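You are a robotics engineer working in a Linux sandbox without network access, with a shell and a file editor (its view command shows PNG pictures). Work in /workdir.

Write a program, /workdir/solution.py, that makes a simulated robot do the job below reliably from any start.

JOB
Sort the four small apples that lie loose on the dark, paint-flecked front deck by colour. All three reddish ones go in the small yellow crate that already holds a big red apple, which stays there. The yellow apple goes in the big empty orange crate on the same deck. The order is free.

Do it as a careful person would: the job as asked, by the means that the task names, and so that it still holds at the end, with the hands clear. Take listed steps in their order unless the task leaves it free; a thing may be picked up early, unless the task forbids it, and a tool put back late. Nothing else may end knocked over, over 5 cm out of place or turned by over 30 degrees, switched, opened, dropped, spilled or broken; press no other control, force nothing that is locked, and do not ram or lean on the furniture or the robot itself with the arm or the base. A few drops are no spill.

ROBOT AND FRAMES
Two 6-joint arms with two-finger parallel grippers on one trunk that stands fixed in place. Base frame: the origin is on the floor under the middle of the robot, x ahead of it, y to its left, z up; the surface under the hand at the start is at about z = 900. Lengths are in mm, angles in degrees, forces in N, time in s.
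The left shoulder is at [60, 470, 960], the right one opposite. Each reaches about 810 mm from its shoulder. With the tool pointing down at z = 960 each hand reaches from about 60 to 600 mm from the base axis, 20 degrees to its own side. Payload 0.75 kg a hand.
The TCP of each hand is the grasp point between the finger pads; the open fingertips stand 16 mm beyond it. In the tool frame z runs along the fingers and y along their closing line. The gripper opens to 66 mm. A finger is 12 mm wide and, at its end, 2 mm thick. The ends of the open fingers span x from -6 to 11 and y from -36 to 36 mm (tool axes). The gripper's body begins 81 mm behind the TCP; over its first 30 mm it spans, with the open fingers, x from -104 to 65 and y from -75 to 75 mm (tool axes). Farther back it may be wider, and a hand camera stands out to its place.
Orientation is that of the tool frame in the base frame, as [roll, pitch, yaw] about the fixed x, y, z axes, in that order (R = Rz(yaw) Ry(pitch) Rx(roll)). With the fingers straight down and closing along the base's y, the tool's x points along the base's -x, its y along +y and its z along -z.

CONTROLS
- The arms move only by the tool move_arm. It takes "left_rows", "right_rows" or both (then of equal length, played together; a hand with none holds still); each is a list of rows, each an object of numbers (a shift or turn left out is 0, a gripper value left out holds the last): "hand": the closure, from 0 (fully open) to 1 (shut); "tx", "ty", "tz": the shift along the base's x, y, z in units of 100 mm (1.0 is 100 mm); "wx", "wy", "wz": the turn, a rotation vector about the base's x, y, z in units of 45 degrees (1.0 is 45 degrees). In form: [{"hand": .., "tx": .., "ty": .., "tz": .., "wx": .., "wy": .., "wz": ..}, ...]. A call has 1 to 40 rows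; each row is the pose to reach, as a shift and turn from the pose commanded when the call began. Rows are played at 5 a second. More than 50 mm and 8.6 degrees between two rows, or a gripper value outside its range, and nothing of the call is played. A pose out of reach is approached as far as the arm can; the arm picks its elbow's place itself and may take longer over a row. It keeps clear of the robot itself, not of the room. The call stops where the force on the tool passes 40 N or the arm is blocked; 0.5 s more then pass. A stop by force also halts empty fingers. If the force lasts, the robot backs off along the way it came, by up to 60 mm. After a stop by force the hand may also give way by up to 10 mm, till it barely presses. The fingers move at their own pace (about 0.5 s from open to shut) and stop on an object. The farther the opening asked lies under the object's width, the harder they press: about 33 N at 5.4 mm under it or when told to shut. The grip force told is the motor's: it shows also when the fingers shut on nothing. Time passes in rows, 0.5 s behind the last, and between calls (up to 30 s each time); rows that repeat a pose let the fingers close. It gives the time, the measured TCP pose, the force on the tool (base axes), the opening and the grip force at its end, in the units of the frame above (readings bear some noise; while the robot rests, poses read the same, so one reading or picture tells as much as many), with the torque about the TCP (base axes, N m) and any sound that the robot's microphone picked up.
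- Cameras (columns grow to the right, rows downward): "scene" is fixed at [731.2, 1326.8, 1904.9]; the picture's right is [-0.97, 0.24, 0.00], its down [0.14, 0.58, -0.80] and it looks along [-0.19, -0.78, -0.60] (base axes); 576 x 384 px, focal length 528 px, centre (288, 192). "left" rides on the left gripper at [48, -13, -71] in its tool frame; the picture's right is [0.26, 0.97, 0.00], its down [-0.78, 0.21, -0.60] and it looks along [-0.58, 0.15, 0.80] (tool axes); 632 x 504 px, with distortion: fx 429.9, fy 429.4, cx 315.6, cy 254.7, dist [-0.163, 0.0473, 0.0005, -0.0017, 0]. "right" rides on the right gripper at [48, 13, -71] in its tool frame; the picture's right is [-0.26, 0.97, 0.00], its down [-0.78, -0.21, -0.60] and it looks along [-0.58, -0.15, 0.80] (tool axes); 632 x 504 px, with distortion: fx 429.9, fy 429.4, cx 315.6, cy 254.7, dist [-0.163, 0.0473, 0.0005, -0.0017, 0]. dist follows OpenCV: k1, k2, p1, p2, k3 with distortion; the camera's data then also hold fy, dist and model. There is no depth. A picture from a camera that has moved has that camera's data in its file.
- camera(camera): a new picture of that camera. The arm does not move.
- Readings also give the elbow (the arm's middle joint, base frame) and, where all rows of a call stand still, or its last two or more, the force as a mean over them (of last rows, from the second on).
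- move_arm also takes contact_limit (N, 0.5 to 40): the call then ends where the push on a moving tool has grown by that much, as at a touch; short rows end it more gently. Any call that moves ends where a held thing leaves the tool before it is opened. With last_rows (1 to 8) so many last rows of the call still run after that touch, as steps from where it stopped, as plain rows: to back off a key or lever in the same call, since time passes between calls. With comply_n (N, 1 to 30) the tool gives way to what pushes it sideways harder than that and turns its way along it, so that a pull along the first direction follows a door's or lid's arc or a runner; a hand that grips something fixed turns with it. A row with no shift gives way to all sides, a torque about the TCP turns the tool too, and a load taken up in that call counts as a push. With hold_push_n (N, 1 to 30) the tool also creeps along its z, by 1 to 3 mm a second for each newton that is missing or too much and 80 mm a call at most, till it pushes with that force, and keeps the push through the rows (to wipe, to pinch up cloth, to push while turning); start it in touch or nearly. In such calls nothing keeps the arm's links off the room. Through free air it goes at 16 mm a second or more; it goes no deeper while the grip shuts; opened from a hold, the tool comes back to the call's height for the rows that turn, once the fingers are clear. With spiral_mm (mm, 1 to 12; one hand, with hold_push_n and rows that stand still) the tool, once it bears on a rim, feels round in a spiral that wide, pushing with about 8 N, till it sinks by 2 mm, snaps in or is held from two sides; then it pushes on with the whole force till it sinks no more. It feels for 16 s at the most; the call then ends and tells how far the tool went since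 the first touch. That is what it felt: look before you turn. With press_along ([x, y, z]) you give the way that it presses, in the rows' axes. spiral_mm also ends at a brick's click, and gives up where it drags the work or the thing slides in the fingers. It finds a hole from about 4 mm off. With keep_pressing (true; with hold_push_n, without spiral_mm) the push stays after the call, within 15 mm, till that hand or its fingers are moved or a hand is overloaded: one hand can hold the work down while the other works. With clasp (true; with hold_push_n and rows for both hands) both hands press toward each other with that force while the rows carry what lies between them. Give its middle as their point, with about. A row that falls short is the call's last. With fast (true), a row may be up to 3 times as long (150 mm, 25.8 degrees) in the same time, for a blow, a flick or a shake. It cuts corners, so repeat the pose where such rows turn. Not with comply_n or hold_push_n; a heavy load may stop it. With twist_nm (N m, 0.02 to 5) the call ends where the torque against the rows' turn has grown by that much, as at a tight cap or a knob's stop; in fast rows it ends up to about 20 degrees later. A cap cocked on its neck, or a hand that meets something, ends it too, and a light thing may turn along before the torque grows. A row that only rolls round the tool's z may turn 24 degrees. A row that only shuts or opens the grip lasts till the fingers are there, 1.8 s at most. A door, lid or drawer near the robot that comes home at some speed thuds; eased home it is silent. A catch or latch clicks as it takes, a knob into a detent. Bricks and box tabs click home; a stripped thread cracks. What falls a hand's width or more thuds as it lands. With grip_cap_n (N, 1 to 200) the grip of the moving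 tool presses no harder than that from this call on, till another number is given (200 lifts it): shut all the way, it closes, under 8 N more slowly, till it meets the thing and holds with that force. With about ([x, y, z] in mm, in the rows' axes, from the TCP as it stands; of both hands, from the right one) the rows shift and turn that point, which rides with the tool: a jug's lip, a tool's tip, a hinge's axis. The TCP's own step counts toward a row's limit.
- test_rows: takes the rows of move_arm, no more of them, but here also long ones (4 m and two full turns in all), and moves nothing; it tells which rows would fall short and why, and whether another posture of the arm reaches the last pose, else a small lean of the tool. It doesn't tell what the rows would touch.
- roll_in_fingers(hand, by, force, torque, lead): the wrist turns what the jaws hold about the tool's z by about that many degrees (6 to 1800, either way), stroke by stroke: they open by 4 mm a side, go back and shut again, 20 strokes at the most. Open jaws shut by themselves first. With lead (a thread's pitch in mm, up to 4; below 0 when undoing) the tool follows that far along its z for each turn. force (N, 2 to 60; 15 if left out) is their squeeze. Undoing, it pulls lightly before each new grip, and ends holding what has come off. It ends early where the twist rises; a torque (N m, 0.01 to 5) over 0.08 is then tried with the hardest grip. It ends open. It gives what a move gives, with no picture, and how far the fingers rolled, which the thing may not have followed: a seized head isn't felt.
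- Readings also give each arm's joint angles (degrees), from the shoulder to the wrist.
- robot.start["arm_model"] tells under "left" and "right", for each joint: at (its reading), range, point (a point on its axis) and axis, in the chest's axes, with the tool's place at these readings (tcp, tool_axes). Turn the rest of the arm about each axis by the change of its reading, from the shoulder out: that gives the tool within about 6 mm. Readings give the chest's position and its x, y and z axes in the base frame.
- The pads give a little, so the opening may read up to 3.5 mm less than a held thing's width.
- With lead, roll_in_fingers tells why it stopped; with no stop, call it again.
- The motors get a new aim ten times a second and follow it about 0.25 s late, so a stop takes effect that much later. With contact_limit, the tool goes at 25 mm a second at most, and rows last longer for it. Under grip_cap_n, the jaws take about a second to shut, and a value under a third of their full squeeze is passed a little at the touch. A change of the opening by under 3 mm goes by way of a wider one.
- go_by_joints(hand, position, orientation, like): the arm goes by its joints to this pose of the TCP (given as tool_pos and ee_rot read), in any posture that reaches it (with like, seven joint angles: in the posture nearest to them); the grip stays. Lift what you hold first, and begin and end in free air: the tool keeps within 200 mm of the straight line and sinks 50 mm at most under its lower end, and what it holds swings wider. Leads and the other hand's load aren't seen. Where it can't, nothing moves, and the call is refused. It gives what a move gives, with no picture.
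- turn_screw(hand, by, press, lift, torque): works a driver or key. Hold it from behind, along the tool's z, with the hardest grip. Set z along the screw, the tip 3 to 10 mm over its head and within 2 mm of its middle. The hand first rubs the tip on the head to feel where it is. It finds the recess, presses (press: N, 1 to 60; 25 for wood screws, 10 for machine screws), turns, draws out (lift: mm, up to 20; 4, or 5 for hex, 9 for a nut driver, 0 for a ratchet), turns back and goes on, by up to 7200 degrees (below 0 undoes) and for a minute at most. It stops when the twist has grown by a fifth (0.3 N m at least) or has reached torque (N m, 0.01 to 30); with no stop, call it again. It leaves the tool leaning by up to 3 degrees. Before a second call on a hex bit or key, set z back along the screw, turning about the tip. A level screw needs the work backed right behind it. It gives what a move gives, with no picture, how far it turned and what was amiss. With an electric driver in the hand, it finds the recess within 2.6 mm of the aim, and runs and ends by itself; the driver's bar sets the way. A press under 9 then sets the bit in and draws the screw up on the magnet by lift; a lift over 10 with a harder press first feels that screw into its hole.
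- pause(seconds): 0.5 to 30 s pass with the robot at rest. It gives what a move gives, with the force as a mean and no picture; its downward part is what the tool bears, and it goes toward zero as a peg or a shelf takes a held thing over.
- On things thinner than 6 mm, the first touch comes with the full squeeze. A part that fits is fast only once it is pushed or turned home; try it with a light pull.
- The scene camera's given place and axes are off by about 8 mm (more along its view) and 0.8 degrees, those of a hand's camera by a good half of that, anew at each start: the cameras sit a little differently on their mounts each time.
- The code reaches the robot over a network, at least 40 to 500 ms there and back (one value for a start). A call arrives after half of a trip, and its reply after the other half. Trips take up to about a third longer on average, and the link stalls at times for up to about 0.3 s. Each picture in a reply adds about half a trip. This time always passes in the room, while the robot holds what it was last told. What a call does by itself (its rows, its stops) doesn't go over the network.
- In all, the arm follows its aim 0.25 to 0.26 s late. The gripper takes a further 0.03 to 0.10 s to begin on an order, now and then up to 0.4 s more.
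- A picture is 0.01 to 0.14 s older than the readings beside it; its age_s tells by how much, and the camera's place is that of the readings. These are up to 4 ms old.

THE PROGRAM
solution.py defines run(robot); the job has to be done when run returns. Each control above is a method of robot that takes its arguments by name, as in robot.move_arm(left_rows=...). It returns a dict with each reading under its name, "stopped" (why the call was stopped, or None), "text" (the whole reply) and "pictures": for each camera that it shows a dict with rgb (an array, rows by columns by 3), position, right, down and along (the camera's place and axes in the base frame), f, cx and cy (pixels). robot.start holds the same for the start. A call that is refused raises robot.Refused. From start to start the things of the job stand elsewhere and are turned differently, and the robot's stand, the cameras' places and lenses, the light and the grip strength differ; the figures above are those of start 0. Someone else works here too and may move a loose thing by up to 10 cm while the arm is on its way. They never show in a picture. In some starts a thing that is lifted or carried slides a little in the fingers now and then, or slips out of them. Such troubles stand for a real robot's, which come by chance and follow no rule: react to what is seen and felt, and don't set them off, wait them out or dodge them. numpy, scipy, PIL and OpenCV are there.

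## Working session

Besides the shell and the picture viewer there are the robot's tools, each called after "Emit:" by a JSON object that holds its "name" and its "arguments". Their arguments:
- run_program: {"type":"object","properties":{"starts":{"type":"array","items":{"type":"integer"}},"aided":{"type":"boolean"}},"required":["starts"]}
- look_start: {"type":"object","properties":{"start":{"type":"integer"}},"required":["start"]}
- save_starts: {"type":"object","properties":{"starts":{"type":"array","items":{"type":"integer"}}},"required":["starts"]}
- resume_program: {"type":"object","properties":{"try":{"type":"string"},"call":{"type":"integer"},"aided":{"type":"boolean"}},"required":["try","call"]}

Start 0 reads:
time_s: 0.0
left_tool_pos: [300.9, 470.5, 1185.1]
left_ee_rot: [-180.0, -0.2, -180.0]
left_ft_force: [0.6, -0.2, -0.3]
left_moment: [0.0, -0.04, -0.01]
left_opening: 66.0
left_finger_force: 0.1
left_joint angles: [-0.1, -17.4, 0.0, 83.6, 0.0, 114.0, -0.2]
left_elbow: [27.0, 470.0, 1264.0]
right_tool_pos: [301.6, -186.4, 1187.0]
right_ee_rot: [-179.5, -0.3, 180.0]
right_ft_force: [0.7, 0.0, 0.4]
right_moment: [0.02, 0.03, 0.05]
right_opening: 66.0
right_finger_force: 0.1
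right_joint angles: [49.6, 9.9, 0.0, 52.0, 0.0, 118.7, 49.5]
right_elbow: [131.1, -386.0, 1244.9]
chest position: [0.2, 0.2, 960.0]
chest axes: [[1.0, 0.0, 0.0], [0.0, 1.0, 0.0], [0.0, 0.0, 1.0]]
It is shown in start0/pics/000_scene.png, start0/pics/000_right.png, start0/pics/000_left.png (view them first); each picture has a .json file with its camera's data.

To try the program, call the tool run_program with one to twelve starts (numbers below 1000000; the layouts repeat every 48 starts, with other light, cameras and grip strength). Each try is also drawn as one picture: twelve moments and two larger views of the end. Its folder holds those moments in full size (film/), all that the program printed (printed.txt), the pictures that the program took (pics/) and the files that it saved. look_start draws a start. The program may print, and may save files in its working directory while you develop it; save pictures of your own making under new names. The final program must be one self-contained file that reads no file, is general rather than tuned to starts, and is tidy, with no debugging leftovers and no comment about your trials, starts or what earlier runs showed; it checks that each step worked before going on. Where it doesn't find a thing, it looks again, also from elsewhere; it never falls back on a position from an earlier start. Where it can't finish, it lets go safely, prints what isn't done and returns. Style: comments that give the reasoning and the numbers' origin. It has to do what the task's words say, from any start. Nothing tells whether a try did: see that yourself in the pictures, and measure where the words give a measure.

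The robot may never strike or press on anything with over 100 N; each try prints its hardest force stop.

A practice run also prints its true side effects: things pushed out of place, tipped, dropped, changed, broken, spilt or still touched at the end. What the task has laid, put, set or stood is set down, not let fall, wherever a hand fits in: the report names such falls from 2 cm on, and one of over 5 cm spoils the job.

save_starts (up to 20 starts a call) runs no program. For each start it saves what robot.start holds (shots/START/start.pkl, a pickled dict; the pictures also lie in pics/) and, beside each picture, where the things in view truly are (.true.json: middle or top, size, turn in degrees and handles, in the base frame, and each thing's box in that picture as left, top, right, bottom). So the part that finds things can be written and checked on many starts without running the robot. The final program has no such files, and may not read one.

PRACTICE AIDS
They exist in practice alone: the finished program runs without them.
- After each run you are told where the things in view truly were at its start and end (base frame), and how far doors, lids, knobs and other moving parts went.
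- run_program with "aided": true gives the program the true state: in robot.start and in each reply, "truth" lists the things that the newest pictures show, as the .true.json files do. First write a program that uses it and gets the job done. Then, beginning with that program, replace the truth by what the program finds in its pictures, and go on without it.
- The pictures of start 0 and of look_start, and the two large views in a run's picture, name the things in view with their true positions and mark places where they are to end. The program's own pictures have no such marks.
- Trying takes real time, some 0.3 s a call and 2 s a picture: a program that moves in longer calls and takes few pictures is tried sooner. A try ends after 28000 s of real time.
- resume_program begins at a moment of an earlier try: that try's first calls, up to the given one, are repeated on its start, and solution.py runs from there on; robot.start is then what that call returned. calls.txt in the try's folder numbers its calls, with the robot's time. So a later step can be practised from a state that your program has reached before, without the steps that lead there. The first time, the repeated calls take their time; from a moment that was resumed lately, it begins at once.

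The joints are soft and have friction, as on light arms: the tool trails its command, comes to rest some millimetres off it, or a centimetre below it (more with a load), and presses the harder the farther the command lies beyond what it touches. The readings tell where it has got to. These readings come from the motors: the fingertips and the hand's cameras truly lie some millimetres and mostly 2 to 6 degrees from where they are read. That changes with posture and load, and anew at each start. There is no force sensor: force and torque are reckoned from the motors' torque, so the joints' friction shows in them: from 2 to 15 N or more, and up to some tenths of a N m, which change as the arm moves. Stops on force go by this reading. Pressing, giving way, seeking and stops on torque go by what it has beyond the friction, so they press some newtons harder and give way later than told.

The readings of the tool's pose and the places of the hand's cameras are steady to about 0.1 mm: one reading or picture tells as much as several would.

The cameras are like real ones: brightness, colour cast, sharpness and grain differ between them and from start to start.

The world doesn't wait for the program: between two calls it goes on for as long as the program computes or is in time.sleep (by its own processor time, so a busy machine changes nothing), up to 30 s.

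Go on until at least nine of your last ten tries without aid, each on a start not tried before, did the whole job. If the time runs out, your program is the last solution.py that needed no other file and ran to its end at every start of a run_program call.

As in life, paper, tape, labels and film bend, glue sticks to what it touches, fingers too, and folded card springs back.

```bash
cd /workdir; ls -laR . | head -50; cat start0/pics/*.json; nproc; python3 -V; pip list 2>/dev/null
```

```text
.:
total 16
drwxr-xr-x  4 agent agent 4096 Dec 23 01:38 .
drwxr-xr-x 22 root  root  4096 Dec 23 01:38 ..
drwxr-xr-x  2 agent agent 4096 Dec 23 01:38 pics
drwxr-xr-x  3 agent agent 4096 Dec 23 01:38 start0

./pics:
total 8
drwxr-xr-x 2 agent agent 4096 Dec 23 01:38 .
drwxr-xr-x 4 agent agent 4096 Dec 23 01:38 ..

./start0:
total 12
drwxr-xr-x 3 agent agent 4096 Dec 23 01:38 .
drwxr-xr-x 4 agent agent 4096 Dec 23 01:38 ..
drwxr-xr-x 2 agent agent 4096 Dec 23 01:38 pics

./start0/pics:
total 1320
drwxr-xr-x 2 agent agent   4096 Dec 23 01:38 .
drwxr-xr-x 3 agent agent   4096 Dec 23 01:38 ..
-rw-r--r-- 1 agent agent    273 Jan  1  1970 000_left.json
-rw-r--r-- 1 agent agent 449663 Jan  1  1970 000_left.png
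-rw-r--r-- 1 agent agent    276 Jan  1  1970 000_right.json
-rw-r--r-- 1 agent agent 435781 Jan  1  1970 000_right.png
-rw-r--r-- 1 agent agent    196 Jan  1  1970 000_scene.json
-rw-r--r-- 1 agent agent 438356 Jan  1  1970 000_scene.png
{"position": [252.6, 457.6, 1256.0], "right": [-0.2557, 0.9668, 0.0019], "down": [0.7785, 0.2047, 0.5932], "along": [0.5731, 0.1531, -0.805], "f": 429.9, "cx": 315.6, "cy": 254.7, "fy": 429.4, "dist": [-0.163, 0.0473, 0.0005, -0.0017, 0], "model": "radial", "age_s": 0.038}{"position": [254.3, -172.6, 1257.9], "right": [0.2557, 0.9667, -0.0087], "down": [0.7795, -0.2008, 0.5933], "along": [0.5719, -0.1585, -0.8049], "f": 429.9, "cx": 315.6, "cy": 254.7, "fy": 429.4, "dist": [-0.163, 0.0473, 0.0005, -0.0017, 0], "model": "radial", "age_s": 0.04}{"position": [731.2, 1326.8, 1904.9], "right": [-0.9717, 0.2361, 0.0], "down": [0.1416, 0.5827, -0.8003], "along": [-0.189, -0.7777, -0.5996], "f": 527.5, "cx": 288.0, "cy": 192.0, "age_s": 0.115}2
Python 3.13.15
```

View /workdir/start0/pics/000_scene.png

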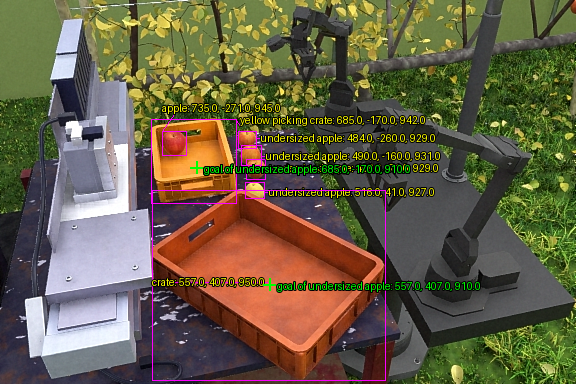

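View /workdir/start0/pics/000_right.png

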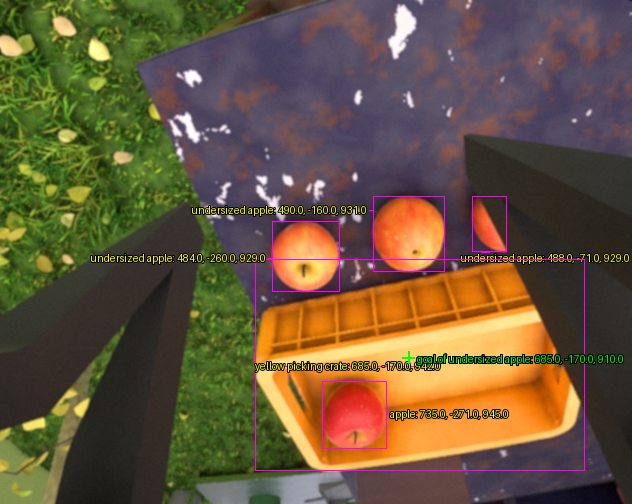

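View /workdir/start0/pics/000_left.png

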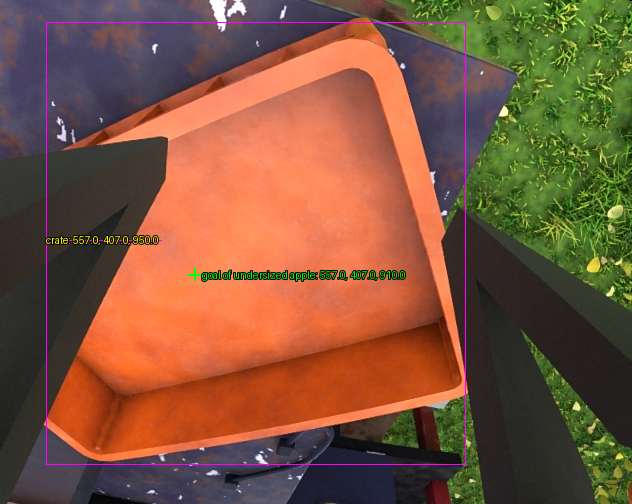

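Emit:
{"name": "save_starts", "arguments": {"starts": [0,1,2,3,4,5,6,7,8,9,10,11,12,13,14,15,16,17,18,19]}}

```text
shots/0: start.pkl, pics/000_scene.true.json, pics/000_right.true.json, pics/000_left.true.json
shots/1: start.pkl, pics/000_scene.true.json, pics/000_right.true.json, pics/000_left.true.json
shots/2: start.pkl, pics/000_scene.true.json, pics/000_right.true.json, pics/000_left.true.json
shots/3: start.pkl, pics/000_scene.true.json, pics/000_right.true.json, pics/000_left.true.json
shots/4: start.pkl, pics/000_scene.true.json, pics/000_right.true.json, pics/000_left.true.json
shots/5: start.pkl, pics/000_scene.true.json, pics/000_right.true.json, pics/000_left.true.json
shots/6: start.pkl, pics/000_scene.true.json, pics/000_right.true.json, pics/000_left.true.json
shots/7: start.pkl, pics/000_scene.true.json, pics/000_right.true.json, pics/000_left.true.json
shots/8: start.pkl, pics/000_scene.true.json, pics/000_right.true.json, pics/000_left.true.json
shots/9: start.pkl, pics/000_scene.true.json, pics/000_right.true.json, pics/000_left.true.json
shots/10: start.pkl, pics/000_scene.true.json, pics/000_right.true.json, pics/000_left.true.json
shots/11: start.pkl, pics/000_scene.true.json, pics/000_right.true.json, pics/000_left.true.json
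shots/12: start.pkl, pics/000_scene.true.json, pics/000_right.true.json, pics/000_left.true.json
shots/13: start.pkl, pics/000_scene.true.json, pics/000_right.true.json, pics/000_left.true.json
shots/14: start.pkl, pics/000_scene.true.json, pics/000_right.true.json, pics/000_left.true.json
shots/15: start.pkl, pics/000_scene.true.json, pics/000_right.true.json, pics/000_left.true.json
shots/16: start.pkl, pics/000_scene.true.json, pics/000_right.true.json, pics/000_left.true.json
shots/17: start.pkl, pics/000_scene.true.json, pics/000_right.true.json, pics/000_left.true.json
shots/18: start.pkl, pics/000_scene.true.json, pics/000_right.true.json, pics/000_left.true.json
shots/19: start.pkl, pics/000_scene.true.json, pics/000_right.true.json, pics/000_left.true.json
```

```bash
cd /workdir; ls -R shots/0; cat shots/0/pics/*.true.json; python3 -c "
import pickle
d=pickle.load(open('shots/0/start.pkl','rb'))
for k,v in d.items():
    if k=='pictures':
        for c,p in v.items(): print(c,{a:(b if a!='rgb' else b.shape) for a,b in p.items()})
    else: print(k,v)
import cv2,scipy,numpy;print(cv2.__version__,scipy.__version__,numpy.__version__)
"; python3 -c "import matplotlib"; python3 -c "import sklearn"; python3 -c "import torch"; which gcc g++; free -g
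```

```text
shots/0:
pics
start.pkl

shots/0/pics:
000_left.json
000_left.png
000_left.true.json
000_right.json
000_right.png
000_right.true.json
000_scene.json
000_scene.png
000_scene.true.json
{"time_s": 0.0, "things": [{"name": "undersized apple", "centre": [488.0, -71.0, 929.0], "size": [60.0, 60.0, 59.0], "yaw": 29.0, "tilt": 0, "foot_top_z": [900.0, 959.0]}, {"name": "yellow picking crate", "centre": [685.0, -170.0, 942.0], "size": [345.0, 245.0, 85.0], "yaw": 90.0, "tilt": 0, "foot_top_z": [900.0, 985.0]}, {"name": "undersized apple", "centre": [484.0, -260.0, 929.0], "size": [61.0, 63.0, 59.0], "yaw": -157.0, "tilt": 0, "foot_top_z": [900.0, 959.0]}, {"name": "undersized apple", "centre": [490.0, -160.0, 931.0], "size": [66.0, 67.0, 65.0], "yaw": 176.0, "tilt": 4, "foot_top_z": [896.0, 967.0]}, {"name": "undersized apple", "centre": [516.0, 41.0, 927.0], "size": [58.0, 59.0, 56.0], "yaw": -10.0, "tilt": 4, "foot_top_z": [897.0, 958.0]}, {"name": "crate", "centre": [557.0, 407.0, 950.0], "size": [490.0, 345.0, 100.0], "yaw": -53.0, "tilt": 0, "foot_top_z": [900.0, 1000.0], "box": [46, 22, 465, 464]}, {"name": "apple", "centre": [735.0, -271.0, 945.0], "size": [80.0, 81.0, 75.0], "yaw": 90.0, "tilt": 0, "foot_top_z": [907.0, 982.0]}]}{"time_s": 0.0, "things": [{"name": "undersized apple", "centre": [488.0, -71.0, 929.0], "size": [60.0, 60.0, 59.0], "yaw": 29.0, "tilt": 0, "foot_top_z": [900.0, 959.0], "box": [472, 196, 506, 251]}, {"name": "yellow picking crate", "centre": [685.0, -170.0, 942.0], "size": [345.0, 245.0, 85.0], "yaw": 90.0, "tilt": 0, "foot_top_z": [900.0, 985.0], "box": [255, 259, 584, 470]}, {"name": "undersized apple", "centre": [484.0, -260.0, 929.0], "size": [61.0, 63.0, 59.0], "yaw": -157.0, "tilt": 0, "foot_top_z": [900.0, 959.0], "box": [272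, 221, 339, 291]}, {"name": "undersized apple", "centre": [490.0, -160.0, 931.0], "size": [66.0, 67.0, 65.0], "yaw": 176.0, "tilt": 4, "foot_top_z": [896.0, 967.0], "box": [373, 196, 444, 271]}, {"name": "undersized apple", "centre": [516.0, 41.0, 927.0], "size": [58.0, 59.0, 56.0], "yaw": -10.0, "tilt": 4, "foot_top_z": [897.0, 958.0]}, {"name": "crate", "centre": [557.0, 407.0, 950.0], "size": [490.0, 345.0, 100.0], "yaw": -53.0, "tilt": 0, "foot_top_z": [900.0, 1000.0]}, {"name": "apple", "centre": [735.0, -271.0, 945.0], "size": [80.0, 81.0, 75.0], "yaw": 90.0, "tilt": 0, "foot_top_z": [907.0, 982.0], "box": [322, 381, 386, 448]}]}{"time_s": 0.0, "things": [{"name": "undersized apple", "centre": [488.0, -71.0, 929.0], "size": [60.0, 60.0, 59.0], "yaw": 29.0, "tilt": 0, "foot_top_z": [900.0, 959.0], "box": [246, 159, 265, 179]}, {"name": "yellow picking crate", "centre": [685.0, -170.0, 942.0], "size": [345.0, 245.0, 85.0], "yaw": 90.0, "tilt": 0, "foot_top_z": [900.0, 985.0], "box": [151, 119, 236, 203]}, {"name": "undersized apple", "centre": [484.0, -260.0, 929.0], "size": [61.0, 63.0, 59.0], "yaw": -157.0, "tilt": 0, "foot_top_z": [900.0, 959.0], "box": [238, 131, 256, 148]}, {"name": "undersized apple", "centre": [490.0, -160.0, 931.0], "size": [66.0, 67.0, 65.0], "yaw": 176.0, "tilt": 4, "foot_top_z": [896.0, 967.0], "box": [241, 145, 261, 165]}, {"name": "undersized apple", "centre": [516.0, 41.0, 927.0], "size": [58.0, 59.0, 56.0], "yaw": -10.0, "tilt": 4, "foot_top_z": [897.0, 958.0], "box": [245, 182, 264, 198]}, {"name": "crate", "centre": [557.0, 407.0, 950.0], "size": [490.0, 345.0, 100.0], "yaw": -53.0, "tilt": 0, "foot_top_z": [900.0, 1000.0], "box": [152, 190, 385, 380]}, {"name": "apple", "centre": [735.0, -271.0, 945.0], "size": [80.0, 81.0, 75.0], "yaw":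 90.0, "tilt": 0, "foot_top_z": [907.0, 982.0], "box": [162, 131, 186, 155]}]}stopped None
text time_s: 0.0
left_tool_pos: [300.9, 470.5, 1185.1]
left_ee_rot: [-180.0, -0.2, -180.0]
left_ft_force: [0.6, -0.2, -0.3]
left_moment: [0.0, -0.04, -0.01]
left_opening: 66.0
left_finger_force: 0.1
left_joint angles: [-0.1, -17.4, 0.0, 83.6, 0.0, 114.0, -0.2]
left_elbow: [27.0, 470.0, 1264.0]
right_tool_pos: [301.6, -186.4, 1187.0]
right_ee_rot: [-179.5, -0.3, 180.0]
right_ft_force: [0.7, 0.0, 0.4]
right_moment: [0.02, 0.03, 0.05]
right_opening: 66.0
right_finger_force: 0.1
right_joint angles: [49.6, 9.9, 0.0, 52.0, 0.0, 118.7, 49.5]
right_elbow: [131.1, -386.0, 1244.9]
chest position: [0.2, 0.2, 960.0]
chest axes: [[1.0, 0.0, 0.0], [0.0, 1.0, 0.0], [0.0, 0.0, 1.0]]
time_s 0.0
left_tool_pos [300.9, 470.5, 1185.1]
left_ee_rot [-180.0, -0.2, -180.0]
left_ft_force [0.6, -0.2, -0.3]
left_moment [0.0, -0.04, -0.01]
left_opening 66.0
left_finger_force 0.1
left_joint angles [-0.1, -17.4, 0.0, 83.6, 0.0, 114.0, -0.2]
left_elbow [27.0, 470.0, 1264.0]
right_tool_pos [301.6, -186.4, 1187.0]
right_ee_rot [-179.5, -0.3, 180.0]
right_ft_force [0.7, 0.0, 0.4]
right_moment [0.02, 0.03, 0.05]
right_opening 66.0
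right_finger_force 0.1
right_joint angles [49.6, 9.9, 0.0, 52.0, 0.0, 118.7, 49.5]
right_elbow [131.1, -386.0, 1244.9]
chest position [0.2, 0.2, 960.0]
chest axes [[1.0, 0.0, 0.0], [0.0, 1.0, 0.0], [0.0, 0.0, 1.0]]
scene {'position': array([ 731.2, 1326.8, 1904.9]), 'right': array([-0.9717,  0.2361,  0.    ]), 'down': array([ 0.1416,  0.5827, -0.8003]), 'along': array([-0.189 , -0.7777, -0.5996]), 'f': 527.5, 'cx': 288.0, 'cy': 192.0, 'age_s': 0.115, 'rgb': (384, 576, 3)}
right {'position': array([ 254.3, -172.6, 1257.9]), 'right': array([ 0.2557,  0.9667, -0.0087]), 'down': array([ 0.7795, -0.2008,  0.5933]), 'along': array([ 0.5719, -0.1585, -0.8049]), 'f': 429.9, 'cx': 315.6, 'cy': 254.7, 'fy': 429.4, 'dist': array([-0.163 ,  0.0473,  0.0005, -0.0017,  0.    ]), 'model': 'radial', 'age_s': 0.04, 'rgb': (504, 632, 3)}
left {'position': array([ 252.6,  457.6, 1256. ]), 'right': array([-0.2557,  0.9668,  0.0019]), 'down': array([0.7785, 0.2047, 0.5932]), 'along': array([ 0.5731,  0.1531, -0.805 ]), 'f': 429.9, 'cx': 315.6, 'cy': 254.7, 'fy': 429.4, 'dist': array([-0.163 ,  0.0473,  0.0005, -0.0017,  0.    ]), 'model': 'radial', 'age_s': 0.038, 'rgb': (504, 632, 3)}
arm_model {'left': {'at': [-0.14, -17.39, 0.0, 83.63, 0.02, 114.04, -0.2], 'range': [[-175.0, 175.0], [-104.0, 70.0], [0.0, 0.0], [2.0, 178.0], [-175.0, 175.0], [-105.0, 126.0], [-175.0, 175.0]], 'point': [[60.0, 470.0, -48.1], [60.0, 470.0, 0.0], [60.0, 470.0, 0.0], [27.2, 469.9, 304.1], [210.2, 470.4, 384.7], [301.7, 470.6, 424.9], [301.2, 470.5, 320.2]], 'axis': [[0.0, 0.0, -1.0], [-0.0024, 1.0, 0.0], [0.0, 0.0, 0.0], [-0.0024, 1.0, 0.0], [-0.9153, -0.0022, -0.4029], [-0.0022, 1.0, -0.0003], [0.0049, 0.0003, 1.0]], 'slides': [False, False, False, False, False, False, False], 'tcp': [300.8, 470.5, 225.2], 'tool_axes':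 [[-1.0, 0.0004, 0.0041], [0.0004, 1.0, -0.0003], [-0.0041, -0.0003, -1.0]]}, 'right': {'at': [49.61, 9.88, 0.0, 52.0, -0.03, 118.73, 49.54], 'range': [[-175.0, 175.0], [-104.0, 70.0], [0.0, 0.0], [2.0, 178.0], [-175.0, 175.0], [-105.0, 126.0], [-175.0, 175.0]], 'point': [[60.0, -470.0, -48.0], [60.0, -470.0, 0.0], [60.0, -470.0, 0.0], [131.4, -386.1, 285.3], [245.7, -251.7, 379.6], [302.8, -184.6, 426.7], [302.1, -185.5, 322.0]], 'axis': [[0.0, 0.0, 1.0], [-0.7617, 0.648, 0.0], [0.0, 0.0, 0.0], [-0.7617, 0.648, 0.0], [0.5715, 0.6718, 0.4712], [-0.7615, 0.6482, -0.0005], [-0.0066, -0.0085, -0.9999]], 'slides': [False, False, False, False, False, False, False], 'tcp': [301.6, -186.3, 227.0], 'tool_axes': [[-1.0, -0.0002, 0.0058], [-0.0002, 1.0, -0.0085], [-0.0058, -0.0085, -0.9999]]}}
4.12.0 1.16.1 2.3.5
               total        used        free      shared  buff/cache   available
Mem:               3           0           3           0           0           3
Swap:              0           0           0Traceback (most recent call last):
  File "<string>", line 1, in <module>
    import matplotlib
ModuleNotFoundError: No module named 'matplotlib'
Traceback (most recent call last):
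  File "<string>", line 1, in <module>
    import sklearn
ModuleNotFoundError: No module named 'sklearn'
Traceback (most recent call last):
  File "<string>", line 1, in <module>
    import torch
ModuleNotFoundError: No module named 'torch'
which: no gcc in (/usr/local/sbin:/usr/local/bin:/usr/sbin:/usr/bin:/sbin:/bin)
which: no g++ in (/usr/local/sbin:/usr/local/bin:/usr/sbin:/usr/bin:/sbin:/bin)
```

```bash
cd /workdir; cat > dump.py <<'E'
import pickle,json,glob,sys,numpy as np,cv2
S=sorted(int(p.split('/')[1]) for p in glob.glob('shots/*'))
for s in S:
    d=pickle.load(open(f'shots/{s}/start.pkl','rb'))
    t=json.load(open(f'shots/{s}/pics/000_scene.true.json'))['things']
    print(s,'L',d['left_tool_pos'],'R',d['right_tool_pos'],'chest',d['chest position'],'cam',d['pictures']['scene']['position'],d['pictures']['scene']['f'])
    for x in sorted(t,key=lambda x:(x['name'],x['centre'][1])):
        print('    ',x['name'],x['centre'],x['size'],x['yaw'],x['tilt'],x['foot_top_z'])
E
python3 dump.py
python3 -c "
import cv2,numpy as np
for c in ['scene','right','left']:
  for k in range(2):
    ims=[cv2.imread(f'shots/{s}/pics/000_{c}.png') for s in range(k*9,k*9+9)]
    cv2.imwrite(f'm_{c}{k}.png',np.vstack([np.hstack(ims[i*3:i*3+3]) for i in range(3)]))
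"
```

```text
0 L [300.9, 470.5, 1185.1] R [301.6, -186.4, 1187.0] chest [0.2, 0.2, 960.0] cam [ 731.2 1326.8 1904.9] 527.5
     apple [735.0, -271.0, 945.0] [80.0, 81.0, 75.0] 90.0 0 [907.0, 982.0]
     crate [557.0, 407.0, 950.0] [490.0, 345.0, 100.0] -53.0 0 [900.0, 1000.0]
     undersized apple [484.0, -260.0, 929.0] [61.0, 63.0, 59.0] -157.0 0 [900.0, 959.0]
     undersized apple [490.0, -160.0, 931.0] [66.0, 67.0, 65.0] 176.0 4 [896.0, 967.0]
     undersized apple [488.0, -71.0, 929.0] [60.0, 60.0, 59.0] 29.0 0 [900.0, 959.0]
     undersized apple [516.0, 41.0, 927.0] [58.0, 59.0, 56.0] -10.0 4 [897.0, 958.0]
     yellow picking crate [685.0, -170.0, 942.0] [345.0, 245.0, 85.0] 90.0 0 [900.0, 985.0]
1 L [300.9, 470.2, 1183.1] R [255.0, -139.1, 1187.0] chest [0.0, -0.0, 960.0] cam [ 880.9 -613.2 1737.6] 325.0
     apple [779.0, -271.0, 945.0] [80.0, 81.0, 75.0] 90.0 0 [907.0, 982.0]
     crate [646.0, 463.0, 950.0] [490.0, 345.0, 100.0] -179.0 0 [900.0, 1000.0]
     undersized apple [502.0, -302.0, 929.0] [61.0, 63.0, 59.0] -71.0 0 [900.0, 959.0]
     undersized apple [532.0, -169.0, 931.0] [66.0, 67.0, 65.0] 6.0 4 [896.0, 967.0]
     undersized apple [502.0, -78.0, 929.0] [60.0, 60.0, 59.0] 161.0 0 [900.0, 959.0]
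     undersized apple [517.0, 39.0, 927.0] [58.0, 59.0, 56.0] -83.0 4 [897.0, 958.0]
     yellow picking crate [729.0, -170.0, 942.0] [345.0, 245.0, 85.0] 90.0 0 [900.0, 985.0]
2 L [300.7, 470.1, 1183.6] R [299.9, -188.9, 1187.8] chest [0.1, 0.1, 960.1] cam [ 543.2  926.8 1606. ] 413.7
     apple [660.0, -271.0, 945.0] [80.0, 81.0, 75.0] 90.0 0 [907.0, 982.0]
     crate [635.0, 339.0, 950.0] [490.0, 345.0, 100.0] 173.0 0 [900.0, 1000.0]
     undersized apple [394.0, -277.0, 929.0] [61.0, 63.0, 59.0] -156.0 0 [900.0, 959.0]
     undersized apple [417.0, -163.0, 931.0] [66.0, 67.0, 65.0] 174.0 4 [896.0, 967.0]
     undersized apple [412.0, -70.0, 929.0] [60.0, 60.0, 59.0] 116.0 0 [900.0, 959.0]
     undersized apple [408.0, 43.0, 927.0] [58.0, 59.0, 56.0] 99.0 4 [897.0, 958.0]
     yellow picking crate [610.0, -170.0, 942.0] [345.0, 245.0, 85.0] 90.0 0 [900.0, 985.0]
3 L [300.4, 470.5, 1183.3] R [256.6, -135.1, 1187.0] chest [0.1, -0.0, 960.0] cam [ 421.7 -567.9 1813.3] 359.6
     apple [711.0, -271.0, 945.0] [80.0, 81.0, 75.0] 90.0 0 [907.0, 982.0]
     crate [624.0, 315.0, 950.0] [490.0, 345.0, 100.0] 3.0 0 [900.0, 1000.0]
     undersized apple [468.0, -305.0, 929.0] [61.0, 63.0, 59.0] 118.0 0 [900.0, 959.0]
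     undersized apple [443.0, -171.0, 931.0] [66.0, 67.0, 65.0] -17.0 4 [896.0, 967.0]
     undersized apple [451.0, -64.0, 929.0] [60.0, 60.0, 59.0] 80.0 0 [900.0, 959.0]
     undersized apple [460.0, 60.0, 927.0] [58.0, 59.0, 56.0] 65.0 4 [897.0, 958.0]
     yellow picking crate [661.0, -170.0, 942.0] [345.0, 245.0, 85.0] 90.0 0 [900.0, 985.0]
4 L [300.5, 470.2, 1184.7] R [284.8, -211.6, 1187.1] chest [0.0, -0.0, 960.0] cam [1108.6  915.5 2204.4] 527.5
     apple [705.0, -309.0, 945.0] [80.0, 81.0, 75.0] 55.0 0 [907.0, 982.0]
     crate [663.0, 356.0, 950.0] [490.0, 345.0, 100.0] 71.0 0 [900.0, 1000.0]
     undersized apple [444.0, -308.0, 929.0] [61.0, 63.0, 59.0] 99.0 0 [900.0, 959.0]
     undersized apple [452.0, -221.0, 931.0] [66.0, 67.0, 65.0] 90.0 4 [896.0, 967.0]
     undersized apple [417.0, -137.0, 929.0] [60.0, 60.0, 59.0] 103.0 0 [900.0, 959.0]
     undersized apple [425.0, -40.0, 927.0] [58.0, 59.0, 56.0] -138.0 4 [897.0, 958.0]
     yellow picking crate [722.0, -198.0, 942.0] [345.0, 245.0, 85.0] 55.0 0 [900.0, 985.0]
5 L [300.2, 470.5, 1184.5] R [275.0, -223.3, 1187.9] chest [0.2, 0.1, 960.0] cam [1161.5 -102.6 1970.8] 420.0
     apple [580.0, -313.0, 945.0] [80.0, 81.0, 75.0] 28.0 0 [907.0, 982.0]
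     crate [622.0, 347.0, 950.0] [490.0, 345.0, 100.0] 136.0 0 [900.0, 1000.0]
     undersized apple [377.0, -338.0, 929.0] [61.0, 63.0, 59.0] 174.0 0 [900.0, 959.0]
     undersized apple [378.0, -224.0, 931.0] [66.0, 67.0, 65.0] 51.0 4 [896.0, 967.0]
     undersized apple [389.0, -129.0, 929.0] [60.0, 60.0, 59.0] -7.0 0 [900.0, 959.0]
     undersized apple [370.0, -40.0, 927.0] [58.0, 59.0, 56.0] 42.0 4 [897.0, 958.0]
     yellow picking crate [646.0, -222.0, 942.0] [345.0, 245.0, 85.0] 28.0 0 [900.0, 985.0]
6 L [301.2, 470.2, 1186.4] R [289.5, -204.2, 1187.6] chest [0.1, 0.0, 960.1] cam [ 668.8 -874.3 1637.6] 389.3
     apple [743.0, -338.0, 945.0] [80.0, 81.0, 75.0] 71.0 0 [907.0, 982.0]
     crate [480.0, 249.0, 950.0] [490.0, 345.0, 100.0] -10.0 0 [900.0, 1000.0]
     undersized apple [490.0, -381.0, 929.0] [61.0, 63.0, 59.0] 90.0 0 [900.0, 959.0]
     undersized apple [470.0, -287.0, 931.0] [66.0, 67.0, 65.0] 160.0 4 [896.0, 967.0]
     undersized apple [497.0, -171.0, 929.0] [60.0, 60.0, 59.0] 73.0 0 [900.0, 959.0]
     undersized apple [501.0, -46.0, 927.0] [58.0, 59.0, 56.0] 70.0 4 [897.0, 958.0]
     yellow picking crate [729.0, -227.0, 942.0] [345.0, 245.0, 85.0] 71.0 0 [900.0, 985.0]
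7 L [300.3, 469.9, 1183.9] R [289.8, -204.3, 1187.6] chest [0.0, 0.1, 959.9] cam [ 850.3  692.2 1773.3] 497.4
     apple [650.0, -261.0, 945.0] [80.0, 81.0, 75.0] 90.0 0 [907.0, 982.0]
     crate [612.0, 305.0, 950.0] [490.0, 345.0, 100.0] -10.0 0 [900.0, 1000.0]
     undersized apple [403.0, -283.0, 929.0] [61.0, 63.0, 59.0] 67.0 0 [900.0, 959.0]
     undersized apple [417.0, -168.0, 931.0] [66.0, 67.0, 65.0] 43.0 4 [896.0, 967.0]
     undersized apple [404.0, -73.0, 929.0] [60.0, 60.0, 59.0] 179.0 0 [900.0, 959.0]
     undersized apple [398.0, 14.0, 927.0] [58.0, 59.0, 56.0] -160.0 4 [897.0, 958.0]
     yellow picking crate [600.0, -161.0, 942.0] [345.0, 245.0, 85.0] 90.0 0 [900.0, 985.0]
8 L [300.6, 470.1, 1184.5] R [296.3, -195.0, 1187.7] chest [-0.0, -0.1, 960.0] cam [ 754.7 -688.3 1710.2] 320.7
     apple [683.0, -321.0, 945.0] [80.0, 81.0, 75.0] 90.0 0 [907.0, 982.0]
     crate [571.0, 394.0, 950.0] [490.0, 345.0, 100.0] -158.0 0 [900.0, 1000.0]
     undersized apple [447.0, -335.0, 929.0] [61.0, 63.0, 59.0] 140.0 0 [900.0, 959.0]
     undersized apple [423.0, -232.0, 931.0] [66.0, 67.0, 65.0] -2.0 4 [896.0, 967.0]
     undersized apple [419.0, -142.0, 929.0] [60.0, 60.0, 59.0] 174.0 0 [900.0, 959.0]
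     undersized apple [426.0, -55.0, 927.0] [58.0, 59.0, 56.0] -30.0 4 [897.0, 958.0]
     yellow picking crate [633.0, -220.0, 942.0] [345.0, 245.0, 85.0] 90.0 0 [900.0, 985.0]
9 L [262.3, 124.6, 1186.7] R [300.5, -469.9, 1158.4] chest [-0.1, -0.1, 960.1] cam [1119.1 -791.6 2048.8] 479.1
     apple [626.0, -193.0, 945.0] [80.0, 81.0, 75.0] 33.0 0 [907.0, 982.0]
     crate [624.0, 473.0, 950.0] [490.0, 345.0, 100.0] -100.0 0 [900.0, 1000.0]
     undersized apple [416.0, -212.0, 929.0] [61.0, 63.0, 59.0] 148.0 0 [900.0, 959.0]
     undersized apple [407.0, -111.0, 931.0] [66.0, 67.0, 65.0] -62.0 4 [896.0, 967.0]
     undersized apple [400.0, 7.0, 929.0] [60.0, 60.0, 59.0] 53.0 0 [900.0, 959.0]
     undersized apple [406.0, 128.0, 927.0] [58.0, 59.0, 56.0] 128.0 4 [897.0, 958.0]
     yellow picking crate [683.0, -96.0, 942.0] [345.0, 245.0, 85.0] 33.0 0 [900.0, 985.0]
10 L [268.6, 111.1, 1185.6] R [252.6, -142.3, 1186.8] chest [-0.1, 0.1, 960.0] cam [ 735.3 -620.8 1754.3] 335.1
     apple [695.0, -274.0, 945.0] [80.0, 81.0, 75.0] 90.0 0 [907.0, 982.0]
     crate [602.0, 374.0, 950.0] [490.0, 345.0, 100.0] -72.0 0 [900.0, 1000.0]
     undersized apple [438.0, -266.0, 929.0] [61.0, 63.0, 59.0] 71.0 0 [900.0, 959.0]
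     undersized apple [445.0, -178.0, 931.0] [66.0, 67.0, 65.0] -78.0 4 [896.0, 967.0]
     undersized apple [436.0, -87.0, 929.0] [60.0, 60.0, 59.0] 2.0 0 [900.0, 959.0]
     undersized apple [453.0, 25.0, 927.0] [58.0, 59.0, 56.0] 111.0 4 [897.0, 958.0]
     yellow picking crate [644.0, -174.0, 942.0] [345.0, 245.0, 85.0] 90.0 0 [900.0, 985.0]
11 L [300.6, 469.5, 1185.0] R [262.1, -125.1, 1186.6] chest [0.1, -0.1, 960.0] cam [1109.3  204.6 1912.8] 526.1
     apple [742.0, -221.0, 945.0] [80.0, 81.0, 75.0] 90.0 0 [907.0, 982.0]
     crate [664.0, 383.0, 950.0] [490.0, 345.0, 100.0] 0.0 0 [900.0, 1000.0]
     undersized apple [454.0, -257.0, 929.0] [61.0, 63.0, 59.0] 21.0 0 [900.0, 959.0]
     undersized apple [465.0, -125.0, 931.0] [66.0, 67.0, 65.0] 145.0 4 [896.0, 967.0]
     undersized apple [462.0, -11.0, 929.0] [60.0, 60.0, 59.0] 83.0 0 [900.0, 959.0]
     undersized apple [484.0, 97.0, 927.0] [58.0, 59.0, 56.0] 56.0 4 [897.0, 958.0]
     yellow picking crate [692.0, -120.0, 942.0] [345.0, 245.0, 85.0] 90.0 0 [900.0, 985.0]
12 L [300.4, 470.8, 1184.3] R [303.9, -182.8, 1187.0] chest [-0.0, 0.0, 960.0] cam [ 651.2 -885.  1646.3] 352.5
     apple [697.0, -391.0, 945.0] [80.0, 81.0, 75.0] 77.0 0 [907.0, 982.0]
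     crate [472.0, 365.0, 950.0] [490.0, 345.0, 100.0] 172.0 0 [900.0, 1000.0]
     undersized apple [459.0, -381.0, 929.0] [61.0, 63.0, 59.0] 90.0 0 [900.0, 959.0]
     undersized apple [446.0, -295.0, 931.0] [66.0, 67.0, 65.0] -104.0 4 [896.0, 967.0]
     undersized apple [465.0, -199.0, 929.0] [60.0, 60.0, 59.0] 178.0 0 [900.0, 959.0]
     undersized apple [468.0, 53.0, 927.0] [58.0, 59.0, 56.0] 121.0 4 [897.0, 958.0]
     yellow picking crate [672.0, -281.0, 942.0] [345.0, 245.0, 85.0] 77.0 0 [900.0, 985.0]
13 L [261.1, 127.8, 1186.2] R [260.3, -127.5, 1186.3] chest [0.0, 0.0, 959.9] cam [ 732.1 1205.6 1993.5] 527.5
     apple [660.0, -217.0, 945.0] [80.0, 81.0, 75.0] 56.0 0 [907.0, 982.0]
     crate [634.0, 393.0, 950.0] [490.0, 345.0, 100.0] 169.0 0 [900.0, 1000.0]
     undersized apple [407.0, -218.0, 929.0] [61.0, 63.0, 59.0] -135.0 0 [900.0, 959.0]
     undersized apple [416.0, -117.0, 931.0] [66.0, 67.0, 65.0] 88.0 4 [896.0, 967.0]
     undersized apple [408.0, -17.0, 929.0] [60.0, 60.0, 59.0] 148.0 0 [900.0, 959.0]
     undersized apple [403.0, 96.0, 927.0] [58.0, 59.0, 56.0] 64.0 4 [897.0, 958.0]
     yellow picking crate [675.0, -106.0, 942.0] [345.0, 245.0, 85.0] 56.0 0 [900.0, 985.0]
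14 L [300.9, 469.7, 1186.8] R [306.5, -177.8, 1186.7] chest [-0.1, 0.1, 959.9] cam [ 847.   681.  1935.5] 498.6
     apple [701.0, -271.0, 945.0] [80.0, 81.0, 75.0] 90.0 0 [907.0, 982.0]
     crate [537.0, 405.0, 950.0] [490.0, 345.0, 100.0] -20.0 0 [900.0, 1000.0]
     undersized apple [423.0, -290.0, 929.0] [61.0, 63.0, 59.0] 61.0 0 [900.0, 959.0]
     undersized apple [453.0, -180.0, 931.0] [66.0, 67.0, 65.0] 90.0 4 [896.0, 967.0]
     undersized apple [436.0, -94.0, 929.0] [60.0, 60.0, 59.0] 87.0 0 [900.0, 959.0]
     undersized apple [462.0, 13.0, 927.0] [58.0, 59.0, 56.0] 42.0 4 [897.0, 958.0]
     yellow picking crate [651.0, -170.0, 942.0] [345.0, 245.0, 85.0] 90.0 0 [900.0, 985.0]
15 L [265.2, 117.2, 1186.7] R [267.6, -112.3, 1186.5] chest [-0.0, -0.0, 960.0] cam [1159.2 -135.7 1827.3] 387.2
     apple [760.0, -221.0, 945.0] [80.0, 81.0, 75.0] 90.0 0 [907.0, 982.0]
     crate [518.0, 360.0, 950.0] [490.0, 345.0, 100.0] 2.0 0 [900.0, 1000.0]
     undersized apple [521.0, -243.0, 929.0] [61.0, 63.0, 59.0] 32.0 0 [900.0, 959.0]
     undersized apple [489.0, -134.0, 931.0] [66.0, 67.0, 65.0] 79.0 4 [896.0, 967.0]
     undersized apple [495.0, -14.0, 929.0] [60.0, 60.0, 59.0] 61.0 0 [900.0, 959.0]
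     undersized apple [510.0, 119.0, 927.0] [58.0, 59.0, 56.0] 81.0 4 [897.0, 958.0]
     yellow picking crate [710.0, -120.0, 942.0] [345.0, 245.0, 85.0] 90.0 0 [900.0, 985.0]
16 L [300.6, 470.3, 1184.6] R [311.5, -279.4, 1188.5] chest [-0.1, 0.0, 960.0] cam [ 853.2 1038.7 2035.8] 527.5
     apple [673.0, -370.0, 945.0] [80.0, 81.0, 75.0] 90.0 0 [907.0, 982.0]
     crate [585.0, 398.0, 950.0] [490.0, 345.0, 100.0] -2.0 0 [900.0, 1000.0]
     undersized apple [420.0, -394.0, 929.0] [61.0, 63.0, 59.0] 58.0 0 [900.0, 959.0]
     undersized apple [437.0, -282.0, 931.0] [66.0, 67.0, 65.0] 131.0 4 [896.0, 967.0]
     undersized apple [442.0, -183.0, 929.0] [60.0, 60.0, 59.0] -160.0 0 [900.0, 959.0]
     undersized apple [430.0, -76.0, 927.0] [58.0, 59.0, 56.0] 29.0 4 [897.0, 958.0]
     yellow picking crate [623.0, -270.0, 942.0] [345.0, 245.0, 85.0] 90.0 0 [900.0, 985.0]
17 L [300.1, 470.3, 1157.9] R [300.2, -470.3, 1158.0] chest [-0.1, -0.1, 960.0] cam [  97.1 -438.7 1966. ] 417.3
     apple [656.0, -261.0, 945.0] [80.0, 81.0, 75.0] 80.0 0 [907.0, 982.0]
     crate [501.0, 366.0, 950.0] [490.0, 345.0, 100.0] -163.0 0 [900.0, 1000.0]
     undersized apple [377.0, -268.0, 929.0] [61.0, 63.0, 59.0] 109.0 0 [900.0, 959.0]
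     undersized apple [399.0, -180.0, 931.0] [66.0, 67.0, 65.0] 90.0 4 [896.0, 967.0]
     undersized apple [372.0, -90.0, 929.0] [60.0, 60.0, 59.0] -127.0 0 [900.0, 959.0]
     undersized apple [410.0, 26.0, 927.0] [58.0, 59.0, 56.0] 52.0 4 [897.0, 958.0]
     yellow picking crate [624.0, -153.0, 942.0] [345.0, 245.0, 85.0] 80.0 0 [900.0, 985.0]
18 L [300.2, 469.6, 1184.9] R [268.0, -111.1, 1185.6] chest [-0.1, -0.1, 959.9] cam [ 880.  -660.1 1578.8] 391.8
     apple [650.0, -244.0, 945.0] [80.0, 81.0, 75.0] 90.0 0 [907.0, 982.0]
     crate [626.0, 320.0, 950.0] [490.0, 345.0, 100.0] 174.0 0 [900.0, 1000.0]
     undersized apple [394.0, -281.0, 929.0] [61.0, 63.0, 59.0] 66.0 0 [900.0, 959.0]
     undersized apple [390.0, -174.0, 931.0] [66.0, 67.0, 65.0] 177.0 4 [896.0, 967.0]
     undersized apple [408.0, -37.0, 929.0] [60.0, 60.0, 59.0] -30.0 0 [900.0, 959.0]
     undersized apple [402.0, 71.0, 927.0] [58.0, 59.0, 56.0] -76.0 4 [897.0, 958.0]
     yellow picking crate [600.0, -143.0, 942.0] [345.0, 245.0, 85.0] 90.0 0 [900.0, 985.0]
19 L [253.8, 141.2, 1187.0] R [300.7, -470.4, 1158.7] chest [0.1, 0.0, 959.9] cam [ 472.8 -685.9 1848.6] 432.7
     apple [605.0, -129.0, 945.0] [80.0, 81.0, 75.0] 49.0 0 [907.0, 982.0]
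     crate [518.0, 483.0, 950.0] [490.0, 345.0, 100.0] 170.0 0 [900.0, 1000.0]
     undersized apple [344.0, -186.0, 929.0] [61.0, 63.0, 59.0] 87.0 0 [900.0, 959.0]
     undersized apple [367.0, -67.0, 931.0] [66.0, 67.0, 65.0] 11.0 4 [896.0, 967.0]
     undersized apple [340.0, 54.0, 929.0] [60.0, 60.0, 59.0] -37.0 0 [900.0, 959.0]
     undersized apple [363.0, 152.0, 927.0] [58.0, 59.0, 56.0] -149.0 4 [897.0, 958.0]
     yellow picking crate [634.0, -20.0, 942.0] [345.0, 245.0, 85.0] 49.0 0 [900.0, 985.0]
```

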